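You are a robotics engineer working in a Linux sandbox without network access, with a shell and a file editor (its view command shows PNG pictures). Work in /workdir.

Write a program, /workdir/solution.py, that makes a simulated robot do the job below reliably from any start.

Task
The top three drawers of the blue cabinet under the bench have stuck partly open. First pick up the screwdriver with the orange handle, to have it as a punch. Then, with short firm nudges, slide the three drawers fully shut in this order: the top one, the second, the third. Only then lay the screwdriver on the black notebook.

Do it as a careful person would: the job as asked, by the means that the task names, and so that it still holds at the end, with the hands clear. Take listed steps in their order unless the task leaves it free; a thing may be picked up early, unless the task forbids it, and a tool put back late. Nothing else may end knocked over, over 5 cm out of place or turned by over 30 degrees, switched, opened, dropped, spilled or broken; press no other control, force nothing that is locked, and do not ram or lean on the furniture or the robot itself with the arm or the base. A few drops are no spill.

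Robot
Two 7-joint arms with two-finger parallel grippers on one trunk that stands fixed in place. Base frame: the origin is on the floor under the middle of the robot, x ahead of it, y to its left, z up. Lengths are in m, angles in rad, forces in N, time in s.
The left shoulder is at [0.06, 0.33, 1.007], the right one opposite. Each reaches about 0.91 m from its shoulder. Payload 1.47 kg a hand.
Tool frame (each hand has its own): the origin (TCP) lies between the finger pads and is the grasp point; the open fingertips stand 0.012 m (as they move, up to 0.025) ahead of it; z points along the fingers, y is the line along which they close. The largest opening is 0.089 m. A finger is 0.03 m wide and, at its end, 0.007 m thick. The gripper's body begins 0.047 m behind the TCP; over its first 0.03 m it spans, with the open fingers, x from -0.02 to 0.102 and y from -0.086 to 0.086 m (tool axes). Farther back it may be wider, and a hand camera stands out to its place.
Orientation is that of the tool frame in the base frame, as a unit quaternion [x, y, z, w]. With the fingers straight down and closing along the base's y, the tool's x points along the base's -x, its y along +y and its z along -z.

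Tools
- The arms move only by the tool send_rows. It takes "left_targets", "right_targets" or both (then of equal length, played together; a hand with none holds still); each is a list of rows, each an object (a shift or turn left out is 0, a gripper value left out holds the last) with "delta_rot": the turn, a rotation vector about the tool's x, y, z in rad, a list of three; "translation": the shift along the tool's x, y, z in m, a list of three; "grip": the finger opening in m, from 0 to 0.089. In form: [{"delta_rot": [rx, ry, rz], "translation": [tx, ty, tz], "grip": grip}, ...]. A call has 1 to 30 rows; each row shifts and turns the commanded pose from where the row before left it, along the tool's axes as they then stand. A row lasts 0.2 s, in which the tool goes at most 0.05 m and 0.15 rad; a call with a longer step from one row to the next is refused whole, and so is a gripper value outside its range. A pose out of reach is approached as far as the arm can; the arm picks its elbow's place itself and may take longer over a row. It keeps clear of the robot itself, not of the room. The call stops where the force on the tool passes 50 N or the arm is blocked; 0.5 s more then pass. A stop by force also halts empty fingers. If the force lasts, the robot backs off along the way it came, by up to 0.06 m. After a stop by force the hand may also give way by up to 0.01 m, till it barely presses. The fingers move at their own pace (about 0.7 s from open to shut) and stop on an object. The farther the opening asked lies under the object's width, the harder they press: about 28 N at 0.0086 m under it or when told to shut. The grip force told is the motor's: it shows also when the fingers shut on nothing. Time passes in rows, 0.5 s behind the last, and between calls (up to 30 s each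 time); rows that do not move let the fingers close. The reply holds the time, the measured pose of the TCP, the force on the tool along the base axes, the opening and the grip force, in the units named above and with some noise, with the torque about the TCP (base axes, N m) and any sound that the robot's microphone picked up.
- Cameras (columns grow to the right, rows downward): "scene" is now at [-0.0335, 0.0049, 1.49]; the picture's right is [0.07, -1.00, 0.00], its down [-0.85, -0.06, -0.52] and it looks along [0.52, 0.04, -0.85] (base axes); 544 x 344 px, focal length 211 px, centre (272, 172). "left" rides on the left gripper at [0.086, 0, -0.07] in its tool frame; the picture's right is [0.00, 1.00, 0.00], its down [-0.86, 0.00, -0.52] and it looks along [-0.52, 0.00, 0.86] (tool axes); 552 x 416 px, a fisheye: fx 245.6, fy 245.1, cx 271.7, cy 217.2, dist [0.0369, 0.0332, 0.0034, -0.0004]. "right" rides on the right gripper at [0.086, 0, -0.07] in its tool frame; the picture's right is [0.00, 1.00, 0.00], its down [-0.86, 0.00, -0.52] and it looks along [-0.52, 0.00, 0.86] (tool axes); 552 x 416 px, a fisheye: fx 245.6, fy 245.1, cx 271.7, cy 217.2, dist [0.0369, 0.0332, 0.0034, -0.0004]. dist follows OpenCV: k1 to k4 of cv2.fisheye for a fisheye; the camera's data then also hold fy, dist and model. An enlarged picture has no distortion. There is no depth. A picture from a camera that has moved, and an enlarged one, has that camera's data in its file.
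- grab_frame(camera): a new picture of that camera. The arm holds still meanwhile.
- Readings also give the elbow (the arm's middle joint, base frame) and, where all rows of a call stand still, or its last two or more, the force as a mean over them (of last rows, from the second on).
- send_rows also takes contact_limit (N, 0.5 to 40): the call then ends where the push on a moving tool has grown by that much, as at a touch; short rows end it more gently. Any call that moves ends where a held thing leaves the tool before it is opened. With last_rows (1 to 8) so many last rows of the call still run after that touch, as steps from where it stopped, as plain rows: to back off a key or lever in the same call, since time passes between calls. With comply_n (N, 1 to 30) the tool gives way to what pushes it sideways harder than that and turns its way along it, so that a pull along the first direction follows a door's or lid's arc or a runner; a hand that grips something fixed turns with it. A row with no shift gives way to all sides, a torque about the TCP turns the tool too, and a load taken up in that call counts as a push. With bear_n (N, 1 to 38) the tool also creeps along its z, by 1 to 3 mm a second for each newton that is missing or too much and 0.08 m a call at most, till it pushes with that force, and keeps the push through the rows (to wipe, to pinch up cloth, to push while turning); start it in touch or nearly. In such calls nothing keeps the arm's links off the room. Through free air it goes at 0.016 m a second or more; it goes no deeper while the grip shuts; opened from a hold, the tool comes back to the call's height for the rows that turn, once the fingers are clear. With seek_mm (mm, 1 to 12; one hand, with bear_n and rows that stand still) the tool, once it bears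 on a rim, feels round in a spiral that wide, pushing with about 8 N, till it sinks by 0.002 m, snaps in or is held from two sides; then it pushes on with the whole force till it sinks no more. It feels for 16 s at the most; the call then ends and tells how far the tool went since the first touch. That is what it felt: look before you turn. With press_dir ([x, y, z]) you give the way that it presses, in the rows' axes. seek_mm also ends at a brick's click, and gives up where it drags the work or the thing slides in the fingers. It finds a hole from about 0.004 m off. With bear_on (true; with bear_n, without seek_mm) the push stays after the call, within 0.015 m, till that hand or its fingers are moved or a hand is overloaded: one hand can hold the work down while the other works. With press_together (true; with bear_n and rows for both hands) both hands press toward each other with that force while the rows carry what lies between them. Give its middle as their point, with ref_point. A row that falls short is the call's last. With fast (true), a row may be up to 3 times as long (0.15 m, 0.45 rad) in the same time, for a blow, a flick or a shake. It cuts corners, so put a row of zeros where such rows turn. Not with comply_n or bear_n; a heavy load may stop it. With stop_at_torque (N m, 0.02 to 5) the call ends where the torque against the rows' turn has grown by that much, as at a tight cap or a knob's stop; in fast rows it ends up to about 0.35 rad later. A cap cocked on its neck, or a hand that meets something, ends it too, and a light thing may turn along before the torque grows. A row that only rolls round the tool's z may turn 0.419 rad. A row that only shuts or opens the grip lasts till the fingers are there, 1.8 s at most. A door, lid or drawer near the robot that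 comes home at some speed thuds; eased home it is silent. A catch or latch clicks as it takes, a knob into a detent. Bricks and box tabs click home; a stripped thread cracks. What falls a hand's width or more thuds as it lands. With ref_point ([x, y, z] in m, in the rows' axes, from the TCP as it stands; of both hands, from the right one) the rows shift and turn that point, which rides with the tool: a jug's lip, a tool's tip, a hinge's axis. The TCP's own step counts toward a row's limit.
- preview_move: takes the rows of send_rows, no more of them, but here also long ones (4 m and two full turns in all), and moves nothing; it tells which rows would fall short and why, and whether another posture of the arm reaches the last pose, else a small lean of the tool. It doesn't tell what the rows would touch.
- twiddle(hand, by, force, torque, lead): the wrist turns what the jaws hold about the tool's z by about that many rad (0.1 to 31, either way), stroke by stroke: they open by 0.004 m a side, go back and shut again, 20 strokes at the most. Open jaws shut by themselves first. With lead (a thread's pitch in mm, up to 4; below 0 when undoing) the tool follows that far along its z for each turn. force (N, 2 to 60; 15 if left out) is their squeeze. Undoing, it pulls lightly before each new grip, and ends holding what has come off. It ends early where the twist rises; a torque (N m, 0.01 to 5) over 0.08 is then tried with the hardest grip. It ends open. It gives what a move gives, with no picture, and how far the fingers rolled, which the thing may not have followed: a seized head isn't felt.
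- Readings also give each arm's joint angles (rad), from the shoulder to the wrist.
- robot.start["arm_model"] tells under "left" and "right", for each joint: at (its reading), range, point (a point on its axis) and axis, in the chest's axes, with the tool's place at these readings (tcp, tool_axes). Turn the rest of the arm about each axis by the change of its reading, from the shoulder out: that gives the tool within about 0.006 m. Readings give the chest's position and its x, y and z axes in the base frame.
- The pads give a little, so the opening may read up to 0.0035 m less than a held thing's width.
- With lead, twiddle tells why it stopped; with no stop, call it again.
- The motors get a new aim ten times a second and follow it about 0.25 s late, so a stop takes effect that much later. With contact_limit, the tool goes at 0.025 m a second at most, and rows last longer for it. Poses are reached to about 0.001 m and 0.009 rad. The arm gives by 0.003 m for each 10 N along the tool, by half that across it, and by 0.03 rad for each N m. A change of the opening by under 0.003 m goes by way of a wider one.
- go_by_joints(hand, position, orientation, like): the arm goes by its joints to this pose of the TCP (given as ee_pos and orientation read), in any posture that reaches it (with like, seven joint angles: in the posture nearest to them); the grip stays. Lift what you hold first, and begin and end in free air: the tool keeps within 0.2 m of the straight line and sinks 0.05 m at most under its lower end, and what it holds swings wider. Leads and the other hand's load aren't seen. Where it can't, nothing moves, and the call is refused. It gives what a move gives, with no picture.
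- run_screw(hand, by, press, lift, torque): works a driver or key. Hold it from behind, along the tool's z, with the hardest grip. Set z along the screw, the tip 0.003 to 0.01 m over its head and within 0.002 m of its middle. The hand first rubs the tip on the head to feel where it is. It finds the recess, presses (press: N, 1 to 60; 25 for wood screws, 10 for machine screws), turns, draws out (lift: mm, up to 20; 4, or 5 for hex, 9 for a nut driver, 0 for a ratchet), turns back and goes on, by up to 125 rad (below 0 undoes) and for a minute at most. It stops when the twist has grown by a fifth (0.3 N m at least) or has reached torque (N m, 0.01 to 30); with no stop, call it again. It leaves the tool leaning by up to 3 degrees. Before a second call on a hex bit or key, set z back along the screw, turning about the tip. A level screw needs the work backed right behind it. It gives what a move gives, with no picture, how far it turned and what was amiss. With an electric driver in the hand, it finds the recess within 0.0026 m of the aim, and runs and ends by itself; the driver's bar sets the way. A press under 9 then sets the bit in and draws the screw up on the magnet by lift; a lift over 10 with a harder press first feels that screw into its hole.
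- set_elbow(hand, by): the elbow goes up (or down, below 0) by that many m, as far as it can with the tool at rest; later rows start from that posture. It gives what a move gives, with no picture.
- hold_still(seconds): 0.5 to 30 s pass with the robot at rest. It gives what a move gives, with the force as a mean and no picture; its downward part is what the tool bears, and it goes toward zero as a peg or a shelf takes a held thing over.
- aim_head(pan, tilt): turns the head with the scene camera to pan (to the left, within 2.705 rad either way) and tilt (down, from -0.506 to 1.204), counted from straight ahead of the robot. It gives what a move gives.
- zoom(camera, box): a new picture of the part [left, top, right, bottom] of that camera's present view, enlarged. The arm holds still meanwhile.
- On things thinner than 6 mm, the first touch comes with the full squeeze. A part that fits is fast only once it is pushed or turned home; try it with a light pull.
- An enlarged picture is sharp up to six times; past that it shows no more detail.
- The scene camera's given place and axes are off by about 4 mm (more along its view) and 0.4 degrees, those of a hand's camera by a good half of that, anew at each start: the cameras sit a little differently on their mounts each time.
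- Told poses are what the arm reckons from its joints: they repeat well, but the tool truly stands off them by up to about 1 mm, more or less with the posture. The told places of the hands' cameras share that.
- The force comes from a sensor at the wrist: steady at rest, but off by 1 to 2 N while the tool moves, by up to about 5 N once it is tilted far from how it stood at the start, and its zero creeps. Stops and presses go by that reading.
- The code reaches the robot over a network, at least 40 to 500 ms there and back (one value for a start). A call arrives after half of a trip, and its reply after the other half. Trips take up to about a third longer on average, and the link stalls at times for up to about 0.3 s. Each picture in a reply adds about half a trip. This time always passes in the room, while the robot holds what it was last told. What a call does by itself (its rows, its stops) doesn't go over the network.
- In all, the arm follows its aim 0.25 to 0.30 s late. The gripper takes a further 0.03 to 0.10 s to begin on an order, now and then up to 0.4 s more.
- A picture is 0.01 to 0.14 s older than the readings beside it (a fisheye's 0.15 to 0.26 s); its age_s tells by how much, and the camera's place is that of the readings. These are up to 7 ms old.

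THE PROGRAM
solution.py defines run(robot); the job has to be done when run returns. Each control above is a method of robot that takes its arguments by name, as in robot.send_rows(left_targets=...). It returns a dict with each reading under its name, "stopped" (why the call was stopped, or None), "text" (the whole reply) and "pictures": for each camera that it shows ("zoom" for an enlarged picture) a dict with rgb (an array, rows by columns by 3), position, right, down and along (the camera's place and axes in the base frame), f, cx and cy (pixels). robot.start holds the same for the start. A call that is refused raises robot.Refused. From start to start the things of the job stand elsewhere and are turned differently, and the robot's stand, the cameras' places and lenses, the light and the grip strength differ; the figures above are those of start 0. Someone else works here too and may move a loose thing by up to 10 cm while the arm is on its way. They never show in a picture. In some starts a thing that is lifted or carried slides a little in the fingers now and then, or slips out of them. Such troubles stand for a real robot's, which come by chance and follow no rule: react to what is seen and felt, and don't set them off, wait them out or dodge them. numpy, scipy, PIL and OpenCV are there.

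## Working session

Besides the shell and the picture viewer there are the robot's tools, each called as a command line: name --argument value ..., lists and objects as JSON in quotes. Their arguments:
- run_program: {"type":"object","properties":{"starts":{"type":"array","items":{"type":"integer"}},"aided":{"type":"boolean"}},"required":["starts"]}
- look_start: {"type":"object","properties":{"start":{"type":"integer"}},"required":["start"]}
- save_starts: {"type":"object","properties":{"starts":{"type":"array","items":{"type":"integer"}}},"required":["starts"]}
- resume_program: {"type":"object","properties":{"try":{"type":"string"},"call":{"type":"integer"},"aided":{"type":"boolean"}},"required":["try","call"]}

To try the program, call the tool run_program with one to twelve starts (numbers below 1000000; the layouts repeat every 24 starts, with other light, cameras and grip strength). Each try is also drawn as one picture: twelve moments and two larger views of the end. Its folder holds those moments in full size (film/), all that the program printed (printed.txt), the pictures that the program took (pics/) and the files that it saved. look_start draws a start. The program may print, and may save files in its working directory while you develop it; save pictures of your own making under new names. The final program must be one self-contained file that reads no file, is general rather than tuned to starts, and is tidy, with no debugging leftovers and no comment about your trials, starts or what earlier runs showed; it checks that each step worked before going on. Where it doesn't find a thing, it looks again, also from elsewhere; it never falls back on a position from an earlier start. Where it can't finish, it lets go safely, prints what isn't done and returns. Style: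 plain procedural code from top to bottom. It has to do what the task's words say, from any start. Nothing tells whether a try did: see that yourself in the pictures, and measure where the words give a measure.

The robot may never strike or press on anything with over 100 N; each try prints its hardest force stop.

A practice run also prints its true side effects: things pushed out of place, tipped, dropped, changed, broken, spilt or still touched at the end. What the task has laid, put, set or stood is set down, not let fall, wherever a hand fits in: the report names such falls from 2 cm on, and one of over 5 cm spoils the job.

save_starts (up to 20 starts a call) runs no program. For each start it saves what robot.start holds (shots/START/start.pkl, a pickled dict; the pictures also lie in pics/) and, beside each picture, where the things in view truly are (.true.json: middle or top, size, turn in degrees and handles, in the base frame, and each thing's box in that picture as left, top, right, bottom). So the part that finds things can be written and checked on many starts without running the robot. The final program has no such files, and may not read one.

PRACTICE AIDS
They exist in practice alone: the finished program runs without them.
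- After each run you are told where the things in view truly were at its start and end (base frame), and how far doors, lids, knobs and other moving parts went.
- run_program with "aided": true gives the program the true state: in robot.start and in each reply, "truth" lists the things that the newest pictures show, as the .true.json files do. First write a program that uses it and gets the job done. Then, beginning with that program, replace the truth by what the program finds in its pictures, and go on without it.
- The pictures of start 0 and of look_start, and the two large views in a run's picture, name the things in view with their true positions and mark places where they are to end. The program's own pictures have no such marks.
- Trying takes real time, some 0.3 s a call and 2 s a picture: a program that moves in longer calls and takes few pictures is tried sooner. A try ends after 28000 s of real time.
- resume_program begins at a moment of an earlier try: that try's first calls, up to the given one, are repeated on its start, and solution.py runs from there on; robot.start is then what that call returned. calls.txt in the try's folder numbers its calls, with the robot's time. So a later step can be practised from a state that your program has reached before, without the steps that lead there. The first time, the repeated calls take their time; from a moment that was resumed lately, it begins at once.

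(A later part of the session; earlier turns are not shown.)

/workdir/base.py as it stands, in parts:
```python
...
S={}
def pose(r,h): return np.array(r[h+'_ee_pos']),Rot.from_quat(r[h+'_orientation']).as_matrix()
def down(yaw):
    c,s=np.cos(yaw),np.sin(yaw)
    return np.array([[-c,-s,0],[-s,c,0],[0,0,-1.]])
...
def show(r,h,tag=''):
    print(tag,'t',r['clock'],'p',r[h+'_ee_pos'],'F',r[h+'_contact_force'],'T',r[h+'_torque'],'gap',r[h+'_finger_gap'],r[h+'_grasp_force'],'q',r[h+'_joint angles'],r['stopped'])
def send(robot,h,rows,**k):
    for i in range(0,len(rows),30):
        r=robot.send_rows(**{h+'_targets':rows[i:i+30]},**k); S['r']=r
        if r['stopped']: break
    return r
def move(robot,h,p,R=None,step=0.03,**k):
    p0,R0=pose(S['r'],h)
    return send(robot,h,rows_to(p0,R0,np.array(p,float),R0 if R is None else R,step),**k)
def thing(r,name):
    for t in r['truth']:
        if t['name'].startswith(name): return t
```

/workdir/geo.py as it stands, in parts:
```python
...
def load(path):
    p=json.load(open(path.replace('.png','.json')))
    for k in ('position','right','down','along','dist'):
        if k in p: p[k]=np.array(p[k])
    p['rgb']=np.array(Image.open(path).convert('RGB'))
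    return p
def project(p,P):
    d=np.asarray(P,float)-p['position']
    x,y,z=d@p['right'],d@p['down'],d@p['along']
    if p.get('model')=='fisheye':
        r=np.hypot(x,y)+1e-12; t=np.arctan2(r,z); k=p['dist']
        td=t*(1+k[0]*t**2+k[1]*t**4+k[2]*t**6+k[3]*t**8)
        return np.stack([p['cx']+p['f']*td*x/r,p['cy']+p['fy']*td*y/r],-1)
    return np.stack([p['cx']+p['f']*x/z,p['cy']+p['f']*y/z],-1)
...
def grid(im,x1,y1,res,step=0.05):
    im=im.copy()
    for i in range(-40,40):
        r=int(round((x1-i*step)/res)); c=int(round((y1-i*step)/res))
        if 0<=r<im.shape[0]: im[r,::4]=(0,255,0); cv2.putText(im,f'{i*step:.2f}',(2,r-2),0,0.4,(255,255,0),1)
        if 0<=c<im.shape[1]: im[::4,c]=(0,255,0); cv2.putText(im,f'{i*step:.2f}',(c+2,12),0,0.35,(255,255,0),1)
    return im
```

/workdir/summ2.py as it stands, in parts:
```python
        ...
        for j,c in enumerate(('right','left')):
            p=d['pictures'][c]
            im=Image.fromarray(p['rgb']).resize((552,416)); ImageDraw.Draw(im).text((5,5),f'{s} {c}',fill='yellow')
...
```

```bash
cd /workdir; grep -v "^ \|^$" runs/005_start11/printed.txt | cut -c1-260 | head -90; ls runs/005_start11/pics
```

```text
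<class 'list'> [{'name': 'cross screwdriver', 'centre': [0.62, -0.1, 0.915], 'size': [0.204, 0.034, 0.031], 'yaw': 29.0, 'tilt': 0, 'foot_top_z': [0.9, 0.931], 'handles': [[0.571, -0.127, 0.915]]}, {'name': 'top drawer cabinet drawer', 'centre': [0.593, -0.2, 
clock: 2.9
left_ee_pos: [0.2991, 0.4006, 1.2006]
left_orientation: [0.001, 1.0, -0.002, 0.001]
left_contact_force: [0.1, 0.1, 0.3]
left_torque: [0.0, 0.0, 0.01]
left_finger_gap: 0.0888
left_grasp_force: 0.0
left_joint angles: [0.829, -0.84, -0.483, 1.881, -0.389, 2.005, -2.824]
left_elbow: [-0.048, 0.484, 1.237]
right_ee_pos: [0.3734, -0.2739, 1.124]
right_orientation: [0.0, 1.0, 0.001, 0.0]
right_contact_force: [0.0, 0.0, 0.1]
right_torque: [-0.01, -0.01, 0.0]
right_finger_gap: 0.0888
right_grasp_force: 0.0
right_joint angles: [1.333, -0.794, -0.681, 2.037, -0.473, 1.751, -2.416]
right_elbow: [0.0499, -0.5131, 1.2418]
left joints allow a turn about the tool's z of: [1.222, -6.283]
chest position: [-0.0001, -0.0001, 1.007]
chest axes: [[1.0, 0.0, 0.0], [0.0, 1.0, 0.0001], [0.0, -0.0001, 1.0]]
dict_keys(['stopped', 'text', 'clock', 'left_ee_pos', 'left_orientation', 'left_contact_force', 'left_torque', 'left_finger_gap', 'left_grasp_force', 'left_joint angles', 'left_elbow', 'right_ee_pos', 'right_orientation', 'right_contact_force', 'right_torque',
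clock: 8.6
left_ee_pos: [0.2992, 0.4007, 1.2007]
left_orientation: [0.0, 1.0, 0.0, 0.0]
left_contact_force: [0.0, 0.1, -0.1]
left_mean force: [-0.07, 0.04, -0.11]
left_torque: [-0.02, 0.0, 0.0]
left_finger_gap: 0.0888
left_grasp_force: 0.0
left_joint angles: [0.827, -0.836, -0.483, 1.88, -0.389, 2.007, -2.824]
left_elbow: [-0.048, 0.4841, 1.2381]
right_ee_pos: [0.5717, -0.1273, 0.9268]
right_orientation: [-0.249, 0.969, 0.001, 0.0]
right_contact_force: [-0.1, 0.1, 0.2]
right_mean force: [-0.07, 0.13, 0.11]
right_torque: [-0.03, -0.01, 0.0]
right_finger_gap: 0.0332
right_grasp_force: 28.0
right_joint angles: [2.517, -0.717, -1.843, 1.73, -0.723, 1.272, -2.8]
right_elbow: [0.2541, -0.408, 1.2192]
right joints allow a turn about the tool's z of: [6.109, -0.349]
chest position: [-0.0001, 0.0, 1.007]
chest axes: [[1.0, 0.0, 0.0], [0.0, 1.0, 0.0], [0.0, 0.0, 1.0]]
0 t 17.1 p [0.2552, -0.1996, 0.7439] F [0.1, 0.1, -0.8] T [-0.02, 0.04, 0.0] gap 0.0327 27.8 q [1.506, -0.309, -1.201, 3.014, -0.895, 0.372, -1.965] None
1 t 18.3 p [0.2607, -0.1998, 0.7438] F [0.1, 0.1, -0.7] T [-0.02, 0.04, 0.0] gap 0.0327 27.6 q [1.531, -0.291, -1.227, 3.0, -0.873, 0.363, -1.99] None
2 t 19.5 p [0.2654, -0.1995, 0.7443] F [-1.0, 0.0, -1.4] T [-0.02, 0.14, -0.01] gap 0.0327 27.9 q [1.552, -0.288, -1.248, 2.988, -0.85, 0.367, -2.014] None
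3 t 20.7 p [0.2708, -0.1998, 0.7439] F [-0.2, 0.1, -1.3] T [-0.02, 0.12, 0.01] gap 0.0327 27.6 q [1.578, -0.272, -1.274, 2.976, -0.826, 0.356, -2.037] None
4 t 21.9 p [0.2756, -0.1996, 0.7441] F [0.1, 0.2, -0.8] T [-0.04, 0.05, 0.0] gap 0.0327 28.2 q [1.597, -0.26, -1.292, 2.965, -0.81, 0.351, -2.054] None
5 t 23.2 p [0.2806, -0.1998, 0.7443] F [-0.1, -0.1, -1.2] T [-0.01, 0.12, -0.01] gap 0.0327 27.7 q [1.625, -0.253, -1.319, 2.953, -0.784, 0.349, -2.08] None
6 t 24.4 p [0.2856, -0.1997, 0.744] F [-0.2, 0.2, -1.3] T [-0.01, 0.11, 0.02] gap 0.0327 28.0 q [1.658, -0.239, -1.351, 2.941, -0.757, 0.344, -2.107] None
7 t 25.6 p [0.2904, -0.1993, 0.7449] F [0.2, -0.2, -1.8] T [-0.04, 0.2, -0.04] gap 0.0327 28.2 q [1.681, -0.236, -1.372, 2.929, -0.735, 0.347, -2.126] None
8 t 26.8 p [0.2952, -0.1997, 0.7446] F [0.2, -0.1, -1.5] T [-0.02, 0.14, -0.01] gap 0.0327 28.0 q [1.714, -0.222, -1.405, 2.918, -0.712, 0.34, -2.15] None
9 t 28.0 p [0.2984, -0.1997, 0.7436] F [-3.6, 0.1, -0.1] T [-0.02, 0.05, 0.01] gap 0.0327 28.2 q [1.754, -0.209, -1.442, 2.909, -0.688, 0.332, -2.173] None
10 t 29.2 p [0.3043, -0.1999, 0.7439] F [-3.1, 0.1, -0.4] T [0.0, 0.11, 0.03] gap 0.0327 27.7 q [1.808, -0.209, -1.501, 2.892, -0.684, 0.335, -2.182] None
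11 t 30.4 p [0.309, -0.1994, 0.7446] F [-3.1, -0.2, -1.2] T [-0.03, 0.17, -0.04] gap 0.0327 27.8 q [1.847, -0.209, -1.538, 2.878, -0.661, 0.342, -2.203] None
12 t 31.6 p [0.3143, -0.1994, 0.7444] F [-3.2, -0.3, -0.7] T [0.01, 0.14, -0.01] gap 0.0327 27.4 q [1.892, -0.202, -1.585, 2.866, -0.646, 0.339, -2.22] None
13 t 32.8 p [0.3193, -0.1994, 0.7444] F [-3.5, -0.1, -0.8] T [-0.03, 0.14, -0.03] gap 0.0327 27.9 q [1.946, -0.199, -1.639, 2.852, -0.63, 0.34, -2.239] None
14 t 34.0 p [0.3247, -0.1994, 0.7446] F [-3.1, 0.1, -1.1] T [-0.01, 0.18, 0.01] gap 0.0327 28.3 q [2.0, -0.201, -1.696, 2.834, -0.623, 0.346, -2.25] None
15 t 35.3 p [0.3296, -0.1992, 0.7446] F [-2.5, 0.0, -0.9] T [-0.04, 0.2, -0.02] gap 0.0327 27.7 q [2.044, -0.206, -1.744, 2.82, -0.623, 0.351, -2.255] None
16 t 36.5 p [0.3348, -0.1992, 0.744] F [-1.5, -0.1, -0.9] T [-0.01, 0.13, -0.03] gap 0.0327 27.7 q [2.098, -0.211, -1.803, 2.805, -0.632, 0.351, -2.251] None
17 t 37.7 p [0.3396, -0.1994, 0.744] F [-2.6, 0.3, -0.9] T [-0.01, 0.12, 0.04] gap 0.0324 27.8 q [2.133, -0.222, -1.843, 2.789, -0.644, 0.361, -2.251] None
18 t 38.9 p [0.3449, -0.199, 0.7446] F [-2.1, 0.0, -1.0] T [-0.04, 0.15, -0.02] gap 0.0324 28.1 q [2.162, -0.234, -1.878, 2.772, -0.654, 0.372, -2.248] None
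19 t 40.1 p [0.3501, -0.1997, 0.7442] F [-2.1, 0.5, -0.6] T [0.0, 0.09, 0.08] gap 0.0324 27.3 q [2.196, -0.248, -1.918, 2.754, -0.675, 0.377, -2.243] None
20 t 41.3 p [0.3549, -0.1995, 0.7441] F [-3.4, 0.2, -0.3] T [-0.01, 0.07, 0.04] gap 0.0324 27.9 q [2.215, -0.26, -1.943, 2.738, -0.686, 0.389, -2.238] None
21 t 42.5 p [0.3601, -0.1994, 0.7442] F [-2.5, 0.1, -0.6] T [-0.02, 0.12, 0.02] gap 0.0324 27.6 q [2.238, -0.274, -1.969, 2.721, -0.698, 0.398, -2.232] None
22 t 43.7 p [0.3657, -0.1995, 0.7444] F [0.2, 0.2, -0.7] T [-0.04, 0.07, -0.01] gap 0.0324 28.1 q [2.255, -0.286, -1.991, 2.704, -0.712, 0.407, -2.229] None
23 t 45.0 p [0.3709, -0.1995, 0.7446] F [0.2, -0.1, -0.7] T [0.01, 0.05, 0.0] gap 0.0324 28.1 q [2.271, -0.302, -2.009, 2.684, -0.723, 0.419, -2.225] None
{'stopped': None, 'text': 'taken', 'taken': '', 'truth': [{'name': 'cross screwdriver', 'centre': [0.426, -0.198, 0.731], 'size': [0.204, 0.034, 0.031], 'yaw': 1.0, 'tilt': 7, 'foot_top_z': [0.709, 0.753], 'handles': [[0.37, -0.199, 0.733]]}, {'name': 'top dra
000_left.json
000_left.png
000_right.json
000_right.png
000_scene.json
000_scene.png
004_right.json
004_right.png
008_right.json
008_right.png
012_right.json
012_right.png
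013_scene.json
013_scene.png
042_right.json
042_right.png
043_scene.json
043_scene.png
```

View /workdir/runs/005_start11/film.png

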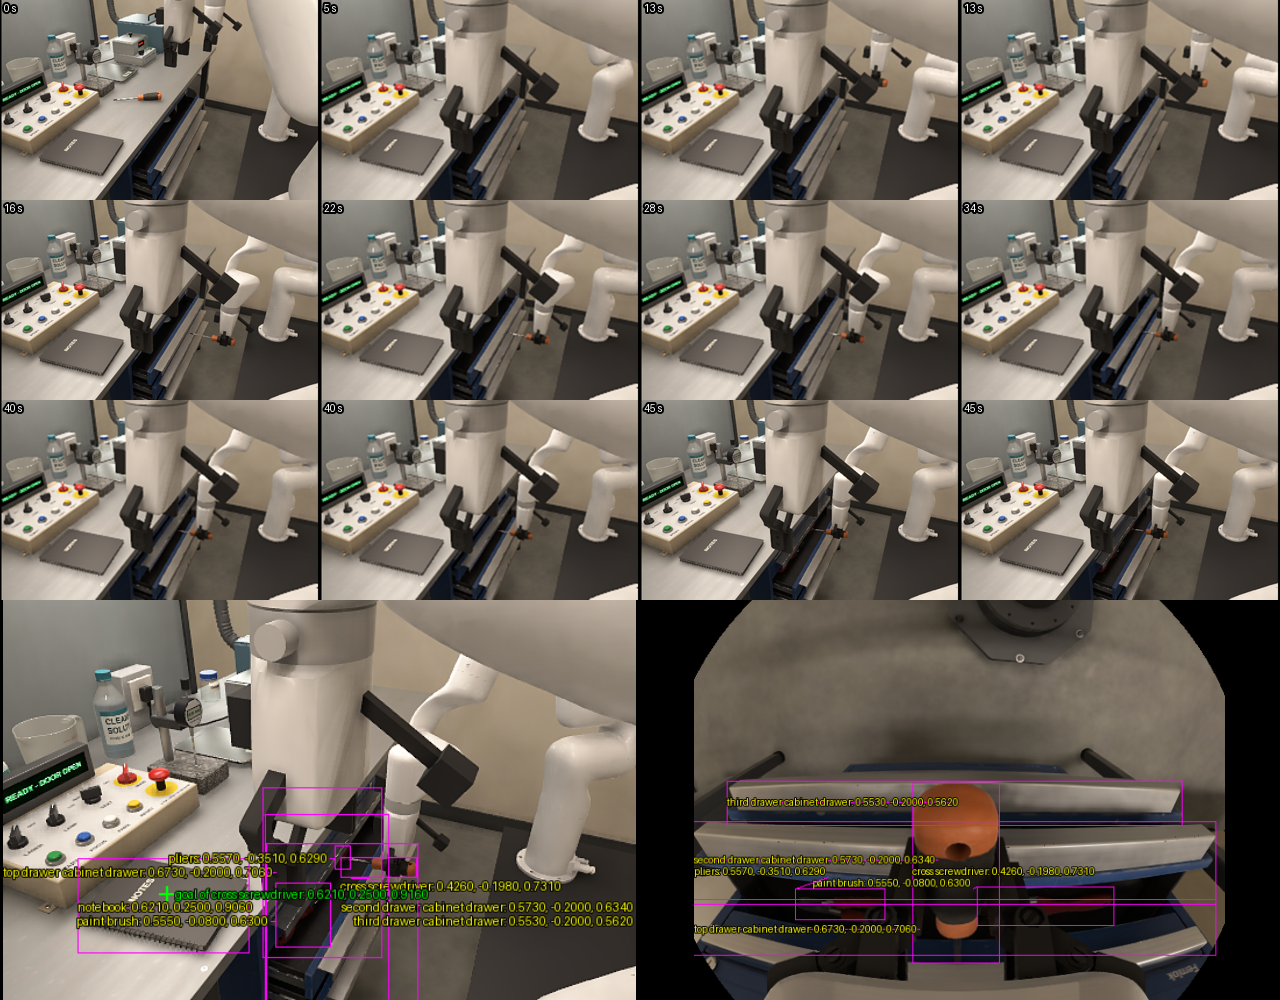

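```bash
cd /workdir; python3 - <<'E'
from geo import *
def plane(p,O,A,B,a0,a1,b0,b1,res):
    b,a=np.meshgrid(np.arange(b1,b0,-res),np.arange(a1,a0,-res),indexing='ij')
    uv=project(p,np.array(O)+a[...,None]*np.array(A)+b[...,None]*np.array(B)).astype(np.float32)
    return grid(cv2.remap(p['rgb'],uv[...,0],uv[...,1],cv2.INTER_LINEAR),b1,a1,res,0.025)
p=load('runs/004_start7/pics/001_zoom.png')
a=plane(p,[0.3195,0.0259,1.1528],[1,0,0],[0,0,1],-0.13,0.1,-0.04,0.2,0.0005)
p=load('runs/004_start22/pics/001_zoom.png')
b=plane(p,[0.3442,-0.4047,1.1814],[0,-1,0],[0,0,1],-0.11,0.11,-0.04,0.2,0.0005)
p=load('runs/005_start11/pics/043_scene.png')
c=plane(p,[0.2992, 0.4007, 1.2007],[1,0,0],[0,0,1],-0.13,0.1,-0.04,0.2,0.0005)
top=np.hstack([a,b,c])
ims=[load(f'runs/005_start11/pics/{n}_right.png')['rgb'] for n in ('004','008','012')]
bot=np.hstack(ims)
M=np.zeros((top.shape[0]+416,bot.shape[1],3),np.uint8);M[:top.shape[0],:top.shape[1]]=top;M[top.shape[0]:]=bot
Image.fromarray(M).save('m.png')
E
```

```text
(no output)
```

View /workdir/m.png

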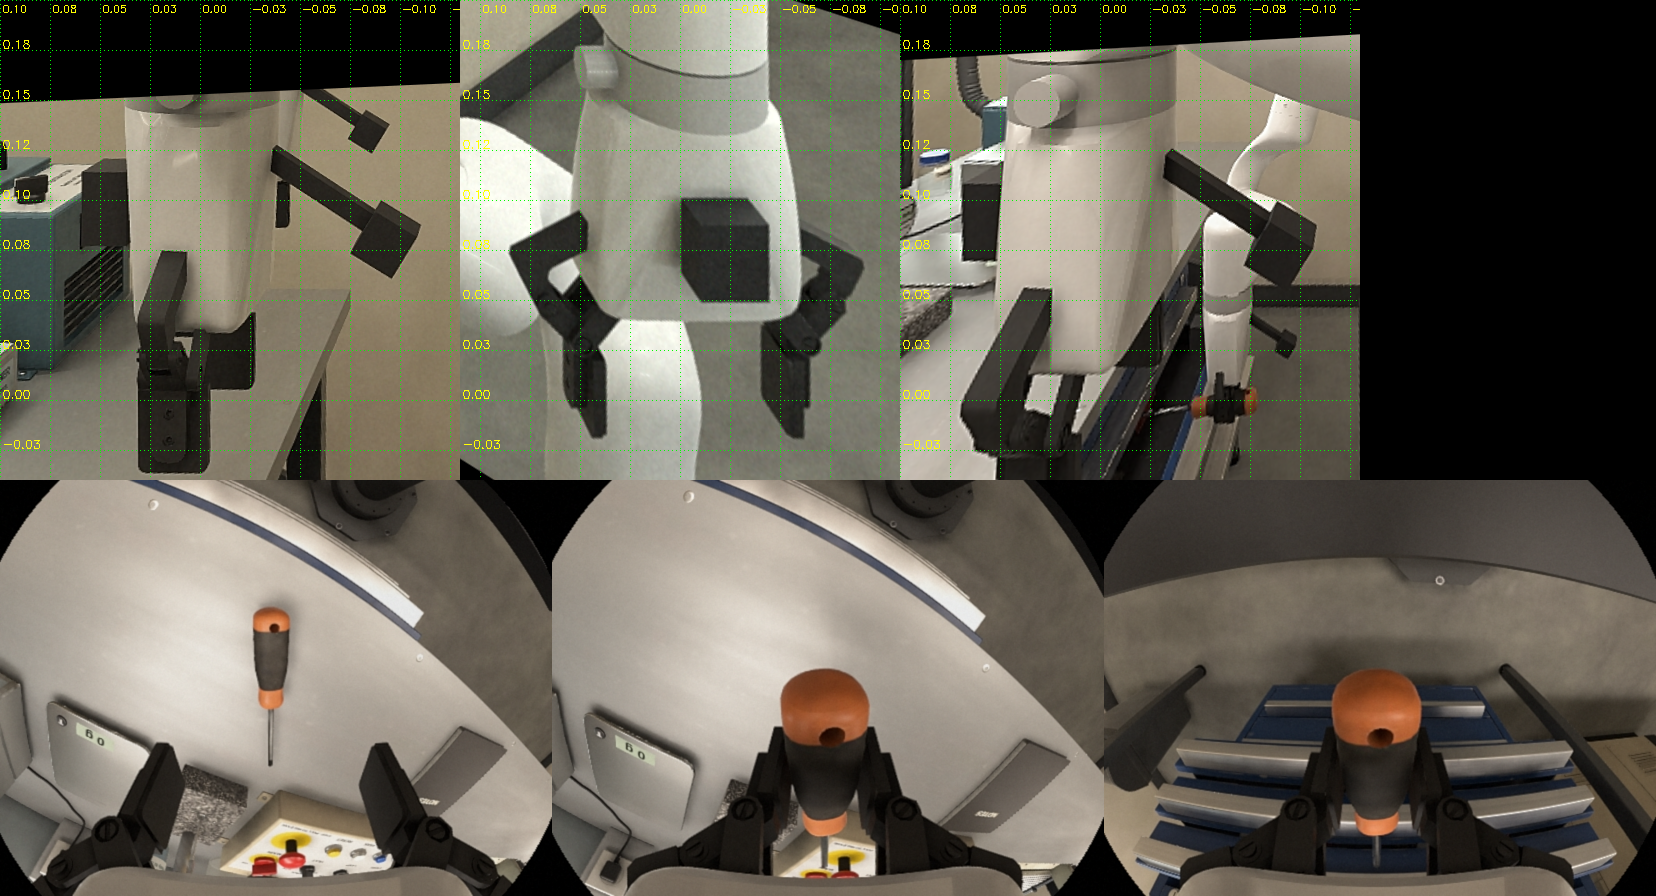

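```bash
cd /workdir; cat > exp.py <<'E'
def sdtruth(robot,h,tag):
    r=robot.grab_frame(camera=h); t=thing(r,'cross'); p,R=pose(S['r'],h)
    c=np.array(t['centre']);g=np.array(t['handles'][0])
    print(tag,'handle in tool',R.T@(g-p),'centre',R.T@(c-p),'yaw',t['yaw'],'tilt',t['tilt'],t['foot_top_z'],[x['now'] for x in r['truth'] if 'drawer' in x['name']])
    return r
def run(robot):
    S['r']=r=robot.start
    h='right'
    sd=thing(r,'cross'); yaw=np.radians(sd['yaw']); g=np.array(sd['handles'][0])
    top=np.array(thing(r,'top')['handles'][0])
    r=robot.go_by_joints(hand='left',position=[0.25,0.6,1.2],orientation=[0,1,0,0],like=[-0.5,-0.4,0,1.8,0,1.7,2.5]); show(r,'left'); S['r']=r
    print(robot.preview_move(right_targets=[{'translation':[0.25,0,0]},{'translation':[0,0,0.45]}]))
    r=move(robot,h,g+[0,0,0.15],down(yaw))
    r=move(robot,h,g+[0,0,0.010])
    r=send(robot,h,[{'grip':0.0}]); show(r,h); sdtruth(robot,h,'shut')
    r=move(robot,h,g+[0,0,0.12]); show(r,h); sdtruth(robot,h,'lifted')
    r=move(robot,h,[0.3,-0.1,1.03],down(0)); sdtruth(robot,h,'over')
    x=top[0]
    for yw,pt in [(45,0),(60,0),(0,25),(40,25),(0,40)]:
        R=Rot.from_euler('zy',[0,pt],degrees=True).as_matrix()
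        R=Rot.from_euler('z',yw,degrees=True).as_matrix()@R@down(0)
        tip=np.array([-0.158,0,0.010])
        p=np.array([x-0.015,0.0,0.732])-R@tip
        r=move(robot,h,p,R); show(r,h,(yw,pt)); sdtruth(robot,h,'before')
        for k in range(3):
            r=send(robot,h,[{'translation':(R.T@[0.009,0,0]).tolist()},{},{}]); show(r,h,k)
        rr=sdtruth(robot,h,'pushed')
        r=send(robot,h,[{'translation':(R.T@[-0.02,0,0]).tolist()}]); rr=sdtruth(robot,h,'back')
        x=thing(rr,'top')['handles'][0][0]
    robot.grab_frame(camera='scene')
E
cat base.py exp.py > solution.py
```

```text
(no output)
```

run_program --starts '[11]' --aided true

```text
start 11: the program ran to its end; ended at 51 s after 51 calls; force stops 0; side effects: screwdriver is still touched; picture: runs/006_start11/film.png
truly, at the start (base frame, m): cross screwdriver middle [0.62, -0.1, 0.915], turned 29.0 degrees; top drawer cabinet drawer middle [0.593, -0.2, 0.706], slid to 0.08 (shut 0.0, open 0.375); second drawer cabinet drawer middle [0.573, -0.2, 0.634], slid to 0.1 (shut 0.0, open 0.375); third drawer cabinet drawer middle [0.553, -0.2, 0.562], slid to 0.12 (shut 0.0, open 0.375); notebook middle [0.621, 0.25, 0.906], turned -82.0 degrees
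truly, at the end (base frame, m): cross screwdriver middle [0.335, 0.001, 0.796], turned 0.0 degrees; top drawer cabinet drawer middle [0.593, -0.2, 0.706], slid to 0.0799 (shut 0.0, open 0.375); second drawer cabinet drawer middle [0.573, -0.2, 0.634], slid to 0.1 (shut 0.0, open 0.375); third drawer cabinet drawer middle [0.553, -0.2, 0.562], slid to 0.12 (shut 0.0, open 0.375); notebook middle [0.621, 0.25, 0.906], turned -82.0 degrees; hex key middle [0.565, -0.028, 0.696], turned -80.0 degrees; magnifying glass middle [0.575, -0.228, 0.703], turned -90.0 degrees
truly, parts that move: top drawer cabinet drawer slides from 0 (shut) to 375 (open) mm: 80 at the start, 79.9 to 80 on the way, 79.9 at the end; second drawer cabinet drawer slides from 0 (shut) to 375 (open) mm: 100 at the start, 100 to 100 on the way, 100 at the end; third drawer cabinet drawer slides from 0 (shut) to 375 (open) mm: 120 at the start, 120 to 120 on the way, 120 at the end; gauge plunger slides from 0 (shut) to 25 (open) mm: -0 at the start, -0 to -0 on the way, -0 at the end; emergency stop slides from 0 (shut) to 8 (open) mm: 0 at the start, 0 to 0 on the way, 0 at the end; parts scale tare button slides from 0 (shut) to 2 (open) mm: -0 at the start, -0 to -0 on the way, -0 at the end; reset button slides from 0 (shut) to 4 (open) mm: -0 at the start, -0 to -0 on the way, -0 at the end; main switch turns from 0 (shut) to 90 (open) degrees: 90 at the start, 90 to 90 on the way, 90 at the end
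8 q [2.817, -0.613, -1.957, 2.224, -0.272, 0.99, -2.084] None
2 t 36.1 p [0.2951, 0.0002, 0.8072] F [-1.3, -0.3, -2.2] T [-0.04, 0.4, -0.04] gap 0.0316 27.4 q [2.829, -0.634, -1.976, 2.19, -0.281, 1.014, -2.089] None
pushed handle in tool [ 0.0006 -0.0002  0.0105] centre [-0.0553 -0.0002  0.0113] yaw 0.0 tilt 29 [0.71, 0.836] [0.0799, 0.1, 0.12]
back handle in tool [0.001  0.0002 0.011 ] centre [-0.0558  0.      0.0119] yaw 0.0 tilt 29 [0.712, 0.836] [0.0799, 0.1, 0.12]
(40, 25) t 39.0 p [0.3013, -0.0891, 0.808] F [0.1, 0.2, -0.9] T [-0.07, 0.05, -0.01] gap 0.0316 27.8 q [2.67, -0.59, -1.854, 2.271, -0.508, 1.225, -2.637] None
before handle in tool [0.0009 0.0005 0.0103] centre [-0.0554  0.      0.0117] yaw 40.0 tilt 28 [0.712, 0.836] [0.0799, 0.1, 0.12]
0 t 40.3 p [0.3099, -0.0892, 0.8074] F [0.2, 0.0, -0.7] T [-0.03, 0.05, -0.02] gap 0.0316 27.7 q [2.684, -0.604, -1.874, 2.246, -0.52, 1.237, -2.642] None
1 t 41.5 p [0.3194, -0.0891, 0.8068] F [0.1, 0.1, -0.7] T [-0.05, 0.04, -0.01] gap 0.0316 28.2 q [2.698, -0.62, -1.894, 2.218, -0.532, 1.251, -2.651] None
2 t 42.8 p [0.3268, -0.0896, 0.8069] F [-1.6, -0.3, -2.4] T [-0.22, 0.32, 0.08] gap 0.0316 27.9 q [2.709, -0.654, -1.902, 2.185, -0.555, 1.283, -2.649] None
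pushed handle in tool [ 0.0008 -0.0002  0.0102] centre [-0.0553 -0.0001  0.0122] yaw 40.0 tilt 29 [0.709, 0.836] [0.0799, 0.1, 0.12]
back handle in tool [0.0007 0.0004 0.0107] centre [-0.0555  0.0015  0.0121] yaw 40.0 tilt 29 [0.71, 0.835] [0.0799, 0.1, 0.12]
(0, 40) t 45.8 p [0.2927, 0.0009, 0.841] F [0.2, -0.3, -0.9] T [0.02, 0.07, -0.03] gap 0.0316 27.9 q [2.84, -0.754, -1.981, 2.012, -0.157, 1.281, -2.155] None
before handle in tool [0.0014 0.0001 0.0103] centre [-0.0559 -0.0001  0.0119] yaw 0.0 tilt 43 [0.715, 0.878] [0.0799, 0.1, 0.12]
0 t 47.1 p [0.301, 0.0011, 0.8411] F [0.0, 0.0, -0.8] T [-0.03, 0.05, 0.0] gap 0.0316 28.0 q [2.85, -0.768, -1.991, 1.983, -0.169, 1.299, -2.159] None
1 t 48.3 p [0.3105, 0.0013, 0.8409] F [0.1, 0.0, -0.9] T [-0.02, 0.07, -0.01] gap 0.0316 27.6 q [2.862, -0.785, -2.004, 1.948, -0.18, 1.318, -2.162] None
2 t 49.5 p [0.319, 0.0007, 0.8405] F [-0.9, -0.4, -1.9] T [-0.06, 0.33, -0.04] gap 0.0316 27.7 q [2.873, -0.806, -2.018, 1.911, -0.188, 1.344, -2.166] None
pushed handle in tool [0.0005 0.0003 0.0102] centre [-0.0561  0.0001  0.012 ] yaw 0.0 tilt 44 [0.713, 0.878] [0.0799, 0.1, 0.12]
back handle in tool [ 0.0006 -0.0004  0.0109] centre [-0.0553  0.0003  0.0125] yaw 0.0 tilt 43 [0.714, 0.878] [0.0799, 0.1, 0.12]
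```

```bash
cd /workdir; cut -c1-700 runs/006_start11/printed.txt | head -32
```

```text
 t 6.2 p [0.2494, 0.6, 1.2001] F [-0.3, 0.0, 0.0] T [0.0, -0.04, 0.0] gap 0.0888 0.0 q [-0.637, -0.408, -0.22, 1.749, -0.086, 1.791, 2.286] None
{'stopped': None, 'text': "right hand would fall short: row 2 (row 2: the arm would meet the robot's body; short by 0.395 m and 0.0 rad; no clear posture reaches the last pose from here)", 'right hand would fall short': "row 2 (row 2: the arm would meet the robot's body; short by 0.395 m and 0.0 rad; no clear posture reaches the last pose from here)", 'truth': [{'name': 'cross screwdriver', 'centre': [0.62, -0.1, 0.915], 'size': [0.204, 0.034, 0.031], 'yaw': 29.0, 'tilt': 0, 'foot_top_z': [0.9, 0.931], 'handles': [[0.571, -0.127, 0.915]]}, {'name': 'top drawer cabinet drawer', 'centre': [0.593, -0.2, 0.706], 'handles': [[0.423, -0.2, 0.732]], 'moves': 'slides', 'axis': [-1.0, 0.0, 0.0], 'now
 t 11.7 p [0.5708, -0.1269, 0.9252] F [-0.2, -0.7, 2.8] T [0.0, -0.02, 0.0] gap 0.0332 27.8 q [2.52, -0.707, -1.855, 1.735, -0.712, 1.262, -2.808] None
shut handle in tool [0.0007 0.0003 0.0102] centre [-0.0552  0.0001  0.0101] yaw 29.0 tilt 0 [0.9, 0.931] [0.08, 0.1, 0.12]
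 t 13.4 p [0.5709, -0.1265, 1.0343] F [0.0, 0.1, -0.5] T [-0.02, 0.04, 0.0] gap 0.0324 27.7 q [2.548, -0.625, -1.773, 1.499, -0.609, 1.515, -2.88] None
lifted handle in tool [ 0.001  -0.      0.0103] centre [-0.0554  0.0007  0.0101] yaw 29.0 tilt 6 [1.007, 1.042] [0.08, 0.1, 0.12]
over handle in tool [0.0011 0.0003 0.0101] centre [-0.0559 -0.0004  0.0104] yaw 0.0 tilt 6 [1.002, 1.037] [0.08, 0.1, 0.12]
(45, 0) t 18.8 p [0.2956, -0.1122, 0.7421] F [0.3, 0.4, -0.6] T [-0.09, 0.05, 0.0] gap 0.0316 28.0 q [2.482, -0.342, -1.902, 2.723, -0.848, 0.443, -2.573] None
before handle in tool [ 0.001  -0.0001  0.0101] centre [-0.0556 -0.0004  0.01  ] yaw 45.0 tilt 9 [0.713, 0.751] [0.08, 0.1, 0.12]
0 t 20.1 p [0.3047, -0.1124, 0.7418] F [0.2, -0.1, -0.5] T [-0.02, 0.05, 0.0] gap 0.0316 27.8 q [2.499, -0.365, -1.934, 2.697, -0.86, 0.461, -2.58] None
1 t 21.3 p [0.3133, -0.1126, 0.7422] F [0.0, 0.0, -0.7] T [-0.02, 0.02, 0.0] gap 0.0316 28.2 q [2.506, -0.382, -1.953, 2.672, -0.866, 0.478, -2.594] None
2 t 22.5 p [0.3228, -0.1126, 0.7414] F [-0.1, 0.2, -1.3] T [-0.09, 0.08, 0.03] gap 0.0316 27.6 q [2.524, -0.405, -1.981, 2.644, -0.88, 0.496, -2.602] None
pushed handle in tool [0.0008 0.0003 0.0104] centre [-0.0558  0.0003  0.0101] yaw 45.0 tilt 10 [0.712, 0.75] [0.08, 0.1, 0.12]
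back handle in tool [0.0015 0.     0.0102] centre [-0.055  0.     0.01 ] yaw 45.0 tilt 9 [0.712, 0.751] [0.08, 0.1, 0.12]
(60, 0) t 24.8 p [0.3288, -0.136, 0.7422] F [0.3, 0.2, -0.5] T [-0.06, 0.05, 0.0] gap 0.0316 27.9 q [2.344, -0.463, -1.894, 2.669, -0.972, 0.534, -2.873] None
before handle in tool [0.0012 0.0002 0.0102] centre [-0.0552  0.0003  0.0101] yaw 60.0 tilt 10 [0.712, 0.751] [0.08, 0.1, 0.12]
0 t 26.1 p [0.3378, -0.1361, 0.7415] F [0.1, 0.1, -0.7] T [-0.05, 0.03, 0.01] gap 0.0316 27.9 q [2.363, -0.48, -1.92, 2.641, -0.977, 0.55, -2.883] None
1 t 27.3 p [0.3467, -0.1362, 0.742] F [0.3, 0.5, -1.4] T [-0.15, 0.07, 0.0] gap 0.0316 28.0 q [2.374, -0.497, -1.936, 2.615, -0.979, 0.565, -2.896] None
2 t 28.7 p [0.3557, -0.1357, 0.7412] F [-0.2, 0.3, -1.5] T [-0.16, 0.11, 0.05] gap 0.0316 28.4 q [2.396, -0.517, -1.958, 2.587, -0.988, 0.583, -2.904] None
pushed handle in tool [ 0.0014 -0.      0.0102] centre [-0.055 -0.     0.011] yaw 60.0 tilt 10 [0.711, 0.75] [0.08, 0.1, 0.12]
back handle in tool [ 0.0006 -0.0002  0.0105] centre [-0.0558 -0.      0.0106] yaw 60.0 tilt 10 [0.712, 0.75] [0.08, 0.1, 0.12]
(0, 25) t 32.4 p [0.2694, 0.0001, 0.8081] F [0.3, -0.2, -0.9] T [0.01, 0.05, -0.02] gap 0.0316 27.8 q [2.793, -0.599, -1.916, 2.271, -0.265, 0.963, -2.058] None
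before handle in tool [ 0.001  -0.0001  0.0105] centre [-0.0554 -0.0001  0.0104] yaw 0.0 tilt 28 [0.713, 0.836] [0.08, 0.1, 0.12]
0 t 33.7 p [0.2779, 0.0003, 0.8078] F [0.2, 0.0, -0.8] T [-0.02, 0.07, 0.0] gap 0.0316 27.9 q [2.81, -0.599, -1.943, 2.248, -0.26, 0.974, -2.077] None
1 t 34.9 p [0.2868, -0.0002, 0.8077] F [0.1, 0.2, -0.7] T [-0.04, 0.05, 0.01] gap 0.0316 27.8 q [2.817, -0.613, -1.957, 2.224, -0.272, 0.99, -2.084] None
2 t 36.1 p [0.2951, 0.0002, 0.8072] F [-1.3, -0.3, -2.2] T [-0.04, 0.4, -0.04] gap 0.0316 27.4 q [2.829, -0.634, -1.976, 2.19, -0.281, 1.014, -2.089] None
pushed handle in tool [ 0.0006 -0.0002  0.0105] centre [-0.0553 -0.0002  0.0113] yaw 0.0 tilt 29 [0.71, 0.836] [0.0799, 0.1, 0.12]
back handle in tool [0.001  0.0002 0.011 ] centre [-0.0558  0.      0.0119] yaw 0.0 tilt 29 [0.712, 0.836] [0.0799, 0.1, 0.12]
(40, 25) t 39.0 p [0.3013, -0.0891, 0.808] F [0.1, 0.2, -0.9] T [-0.07, 0.05, -0.01] gap 0.0316 27.8 q [2.67, -0.59, -1.854, 2.271, -0.508, 1.225, -2.637] None
before handle in tool [0.0009 0.0005 0.0103] centre [-0.0554  0.      0.0117] yaw 40.0 tilt 28 [0.712, 0.836] [0.0799, 0.1, 0.12]
0 t 40.3 p [0.3099, -0.0892, 0.8074] F [0.2, 0.0, -0.7] T [-0.03, 0.05, -0.02] gap 0.0316 27.7 q [2.684, -0.604, -1.874, 2.246, -0.52, 1.237, -2.642] None
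1 t 41.5 p [0.3194, -0.0891, 0.8068] F [0.1, 0.1, -0.7] T [-0.05, 0.04, -0.01] gap 0.0316 28.2 q [2.698, -0.62, -1.894, 2.218, -0.532, 1.251, -2.651] None
```

```bash
cd /workdir; cat > truth.py <<'E'
import json,pickle,numpy as np
def truth(s):
    th={}
    for c in ('scene','left','right'):
        for t in json.load(open(f'shots/{s}/pics/000_{c}.true.json'))['things']: th[t['name']]=t
    top=th['top drawer cabinet drawer']; n=-np.array(top['axis']); n/=np.linalg.norm(n); t=np.array([-n[1],n[0],0])
    h=np.mean([np.array(th[k+' drawer cabinet drawer']['handles'][0])+n*th[k+' drawer cabinet drawer']['now'] for k in('top','second','third')],0); h[2]=0
    return dict(n=n,t=t,O=h,sd=th['cross screwdriver'],nb=th['notebook'],th=th)   # O: shut handle point on the floor
def start(s): return pickle.load(open(f'shots/{s}/start.pkl','rb'))
E
python3 - <<'E'
from geo import *; from truth import *
import glob
# cross-section evidence: gradient strength of the picture along lines parallel to the pulls
U,Z=np.meshgrid(np.arange(-0.15,0.10,0.0005),np.arange(0.92,0.56,-0.0005))
def acc(pics):
    A=[]
    for p,T in pics:
        g=cv2.cvtColor(p['rgb'],cv2.COLOR_RGB2GRAY).astype(np.float32); g=np.sqrt(g)
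        vc=np.clip((p['position']-T['O'])@T['t'],-0.2,0.2)
        I=0
        for v in np.linspace(vc-0.06,vc+0.06,7):
            uv=project(p,T['O']+U[...,None]*T['n']+v*T['t']+Z[...,None]*np.array([0,0,1.])).astype(np.float32)
            I=I+cv2.remap(g,uv[...,0],uv[...,1],cv2.INTER_CUBIC,borderMode=cv2.BORDER_REPLICATE)/7
        gy,gx=np.gradient(I); m=np.hypot(gx,gy); A.append(np.clip(m/np.percentile(m,98),0,1))
    return np.mean(A,0)
a=acc([(start(s)['pictures'][c],truth(s)) for s in range(24) for c in('left','right')])
L=[(load(f'runs/004_start{s}/pics/001_zoom.png'),truth(s)) for s in (3,6)]+[(load(f'runs/004_start{s}/pics/004_zoom.png'),truth(s)) for s in (3,6,7)]+[(load('runs/005_start11/pics/012_right.png'),truth(11))]
b=acc(L)
ims=[]
for m in(a,b):
    im=cv2.cvtColor((255*np.clip(m/m.max()*1.2,0,1)).astype(np.uint8),cv2.COLOR_GRAY2RGB)
    im=cv2.resize(im,None,fx=1.5,fy=1.5)
    for z in np.arange(0.58,0.92,0.02):
        r=int((0.92-z)/0.0005*1.5); im[r,::6]=(0,255,0); cv2.putText(im,f'{z:.2f}',(2,r-2),0,0.4,(255,255,0),1)
    for u in np.arange(-0.14,0.1,0.02):
        c=int((u+0.15)/0.0005*1.5); im[::6,c]=(0,255,0); cv2.putText(im,f'{u:.2f}',(c+2,12),0,0.4,(255,255,0),1)
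    ims.append(im)
Image.fromarray(np.hstack(ims)).save('m.png')
E
```

```text
(no output)
```

View /workdir/m.png

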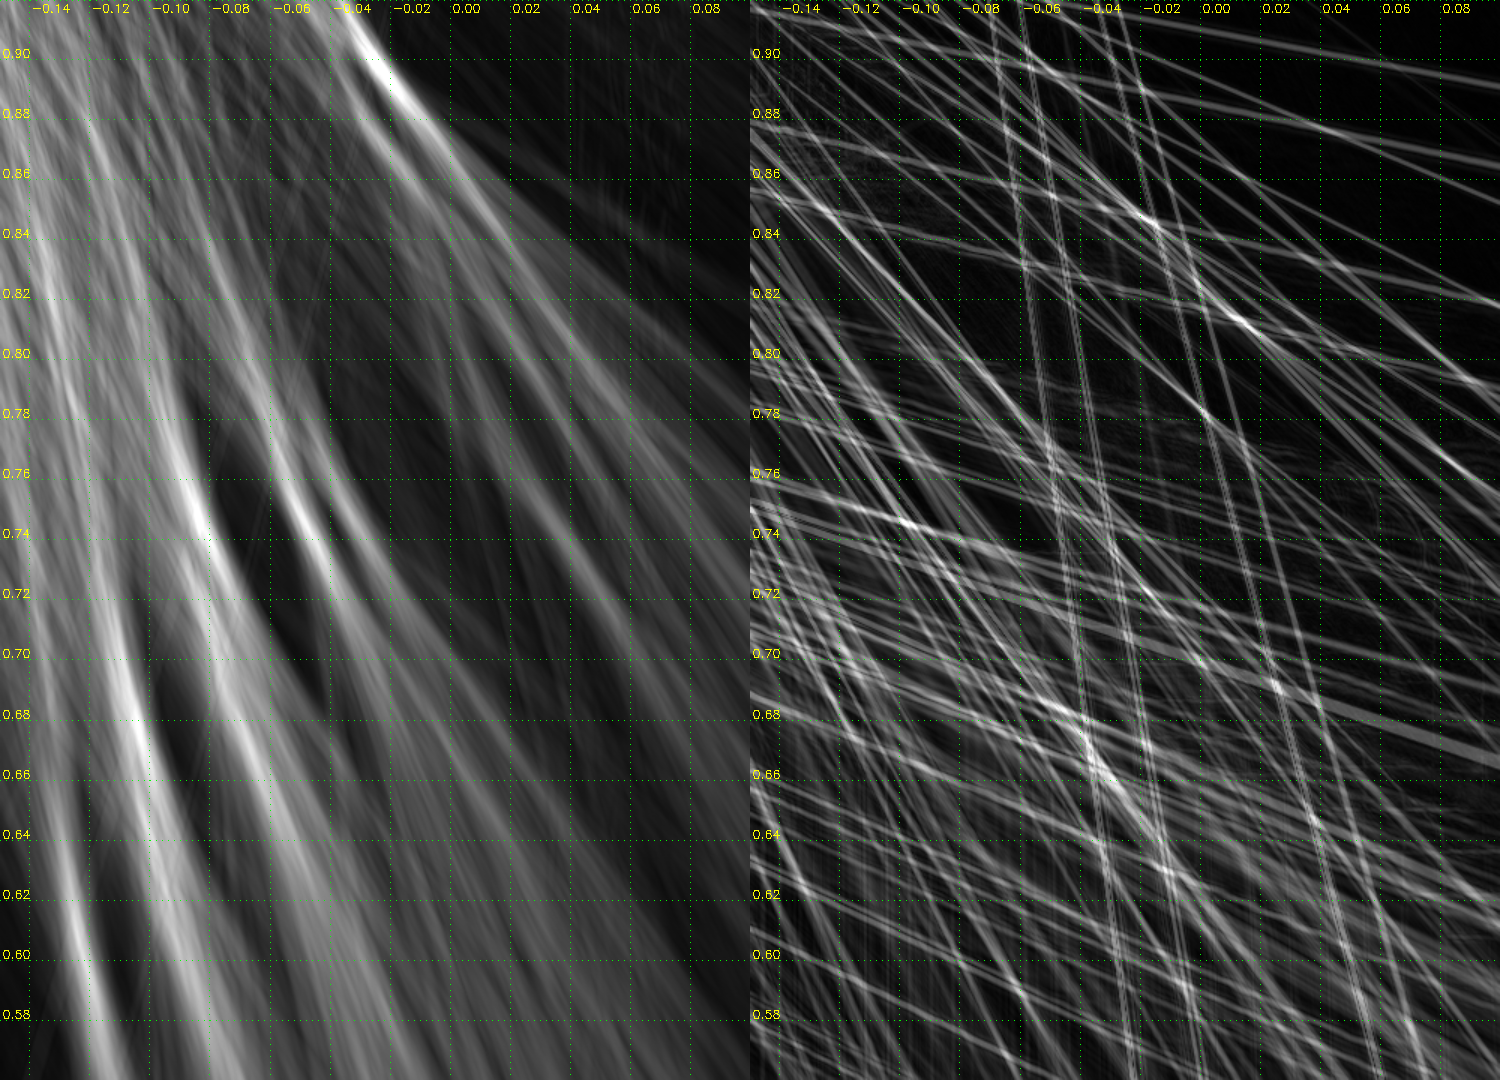

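```bash
cd /workdir; cat > exp.py <<'E'
def run(robot):
    S['r']=r=robot.start
    h='right'
    sd=thing(r,'cross'); yaw=np.radians(sd['yaw']); g=np.array(sd['handles'][0])
    top=np.array(thing(r,'top')['handles'][0])
    r=move(robot,'left',[0.36,0.25,1.05])
    RL=np.array([[0,-1,0],[0,0,-1],[1,0,0.]])
    R=Rot.from_euler('x',-50,degrees=True).as_matrix()@down(-np.pi/2)
    r=move(robot,'left',[0.37,0.25,0.95],R); show(r,'left')
    r=move(robot,'left',[0.37,0.2,0.66],R); show(r,'left')
    robot.grab_frame(camera='left'); robot.zoom(camera='left',box=[130,150,400,380])
    r=move(robot,'left',[0.37,0.2,0.76],R); show(r,'left')
    robot.grab_frame(camera='left'); robot.zoom(camera='left',box=[130,150,400,380])
    r=move(robot,'left',[0.37,0.28,0.66],R); show(r,'left')
    r=move(robot,h,g+[0,0,0.15],down(yaw))
    r=move(robot,h,g+[0,0,0.011])
    r=send(robot,h,[{'grip':0.0}]); show(r,h)
    r=move(robot,h,g+[0,0,0.12])
    r=move(robot,h,[0.25,-0.05,1.03],down(0))
    x=top[0]
    r=move(robot,h,[x-0.17,-0.05,0.745+0.011])
    for k in range(5):
        r=send(robot,h,[{'translation':[-0.02,0,0]}],contact_limit=12); show(r,h,k); print([l for l in r['text'].split('\n') if 'sound' in l or 'heard' in l])
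        if r['stopped']: print(r['text']); break
    for z in (0.768,0.762,0.758,0.754,0.75,0.744,0.738,0.734,0.730,0.726,0.72,0.70,0.69):
        r=move(robot,h,[x+0.08-0.17,-0.05,pose(r,h)[0][2]])
        r=move(robot,h,[x+0.08-0.17,-0.05,z+0.011],down(0))
        r=send(robot,h,[{'translation':[-0.005,0,0]}]*13,contact_limit=2); p=pose(r,h)[0]; print(z,'tip',p+[0.158,0,-0.011],r[h+'_contact_force'],r['stopped'])
    r=robot.grab_frame(camera='left'); print(thing(r,'cross'),thing(r,'top'))
E
cat base.py exp.py > solution.py
```

```text
(no output)
```

run_program --starts '[11]' --aided true

```text
start 11: the program ran to its end; ended at 77 s after 60 calls; force stops 0; side effects: screwdriver is still touched; picture: runs/007_start11/film.png
truly, at the start (base frame, m): cross screwdriver middle [0.62, -0.1, 0.915], turned 29.0 degrees; top drawer cabinet drawer middle [0.593, -0.2, 0.706], slid to 0.08 (shut 0.0, open 0.375); second drawer cabinet drawer middle [0.573, -0.2, 0.634], slid to 0.1 (shut 0.0, open 0.375); third drawer cabinet drawer middle [0.553, -0.2, 0.562], slid to 0.12 (shut 0.0, open 0.375); notebook middle [0.621, 0.25, 0.906], turned -82.0 degrees
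truly, at the end (base frame, m): cross screwdriver middle [0.433, -0.05, 0.692], turned 0.0 degrees; top drawer cabinet drawer middle [0.673, -0.2, 0.706], slid to -0.0 (shut 0.0, open 0.375); second drawer cabinet drawer middle [0.573, -0.2, 0.634], slid to 0.1 (shut 0.0, open 0.375); third drawer cabinet drawer middle [0.553, -0.2, 0.562], slid to 0.12 (shut 0.0, open 0.375); notebook middle [0.621, 0.25, 0.906], turned -82.0 degrees; paint brush middle [0.555, -0.08, 0.63], turned -90.0 degrees; hex key middle [0.646, -0.028, 0.696], turned -80.0 degrees; spanner middle [0.685, -0.1, 0.625], turned -85.0 degrees; magnifying glass middle [0.657, -0.228, 0.703], turned -90.0 degrees; pliers middle [0.557, -0.351, 0.629], turned -90.0 degrees; fourth drawer cabinet drawer middle [0.673, -0.2, 0.49], slid to 0.0 (shut 0.0, open 0.375); focus button middle [0.795, 0.23, 0.962], slid to -0.0 (shut 0.0, open 0.004); start button middle [0.795, 0.288, 0.962], slid to -0.0 (shut 0.0, open 0.004); park button middle [0.795, 0.172, 0.962], slid to -0.0 (shut 0.0, open 0.004); reset button middle [0.795, 0.114, 0.962], slid to -0.0 (shut 0.0, open 0.004)
truly, parts that move: top drawer cabinet drawer slides from 0 (shut) to 375 (open) mm: 80 at the start, 0 to 80 on the way, -0 at the end; second drawer cabinet drawer slides from 0 (shut) to 375 (open) mm: 100 at the start, 100 to 100 on the way, 100 at the end; third drawer cabinet drawer slides from 0 (shut) to 375 (open) mm: 120 at the start, 120 to 120 on the way, 120 at the end; focus button slides from 0 (shut) to 4 (open) mm: -0 at the start, -0 to -0 on the way, -0 at the end; start button slides from 0 (shut) to 4 (open) mm: -0 at the start, -0 to -0 on the way, -0 at the end; park button slides from 0 (shut) to 4 (open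) mm: -0 at the start, -0 to -0 on the way, -0 at the end; reset button slides from 0 (shut) to 4 (open) mm: -0 at the start, -0 to -0 on the way, -0 at the end; gauge plunger slides from 0 (shut) to 25 (open) mm: -0 at the start, -0 to -0 on the way, -0 at the end
7539] [-0.1, -0.1, -0.7] stopped in row 4 (right hand): the force on the tool changed by as much as was asked; the commanded pose now lies on the row's line, as far along as the tool got
0.75 tip [ 0.5009 -0.0491  0.7499] [-0.1, 0.0, -0.5] stopped in row 4 (right hand): the force on the tool changed by as much as was asked; the commanded pose now lies on the row's line, as far along as the tool got
0.744 tip [ 0.5008 -0.0505  0.7436] [-0.8, 0.0, -0.4] stopped in row 4 (right hand): the force on the tool changed by as much as was asked; the commanded pose now lies on the row's line, as far along as the tool got
0.738 tip [ 0.5008 -0.0497  0.7383] [-0.5, 0.1, -0.3] stopped in row 4 (right hand): the force on the tool changed by as much as was asked; the commanded pose now lies on the row's line, as far along as the tool got
0.734 tip [ 0.5011 -0.0499  0.7345] [-1.0, -0.1, -0.7] stopped in row 4 (right hand): the force on the tool changed by as much as was asked; the commanded pose now lies on the row's line, as far along as the tool got
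0.73 tip [ 0.5008 -0.0493  0.73  ] [-0.1, 0.2, -0.8] stopped in row 4 (right hand): the force on the tool changed by as much as was asked; the commanded pose now lies on the row's line, as far along as the tool got
0.726 tip [ 0.5027 -0.0505  0.7259] [0.4, 0.0, -1.1] stopped in row 4 (right hand): the force on the tool changed by as much as was asked; the commanded pose now lies on the row's line, as far along as the tool got
0.72 tip [ 0.5351 -0.0499  0.7204] [0.0, 0.0, -0.7] stopped in row 11 (right hand): the force on the tool changed by as much as was asked; the commanded pose now lies on the row's line, as far along as the tool got
0.7 tip [ 0.5349 -0.05    0.6992] [-0.5, 0.2, -0.7] stopped in row 11 (right hand): the force on the tool changed by as much as was asked; the commanded pose now lies on the row's line, as far along as the tool got
0.69 tip [ 0.5351 -0.0495  0.6892] [-0.5, -0.4, 0.4] stopped in row 11 (right hand): the force on the tool changed by as much as was asked; the commanded pose now lies on the row's line, as far along as the tool got
{'name': 'cross screwdriver', 'centre': [0.433, -0.05, 0.692], 'size': [0.204, 0.034, 0.031], 'yaw': 0.0, 'tilt': 4, 'foot_top_z': [0.671, 0.714], 'handles': [[0.376, -0.05, 0.689]]} {'name': 'top drawer cabinet drawer', 'centre': [0.673, -0.2, 0.706], 'handles': [[0.503, -0.2, 0.732]], 'moves': 'slides', 'axis': [-1.0, 0.0, 0.0], 'now': -0.0, 'shut_open': [0.0, 0.375]}
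```

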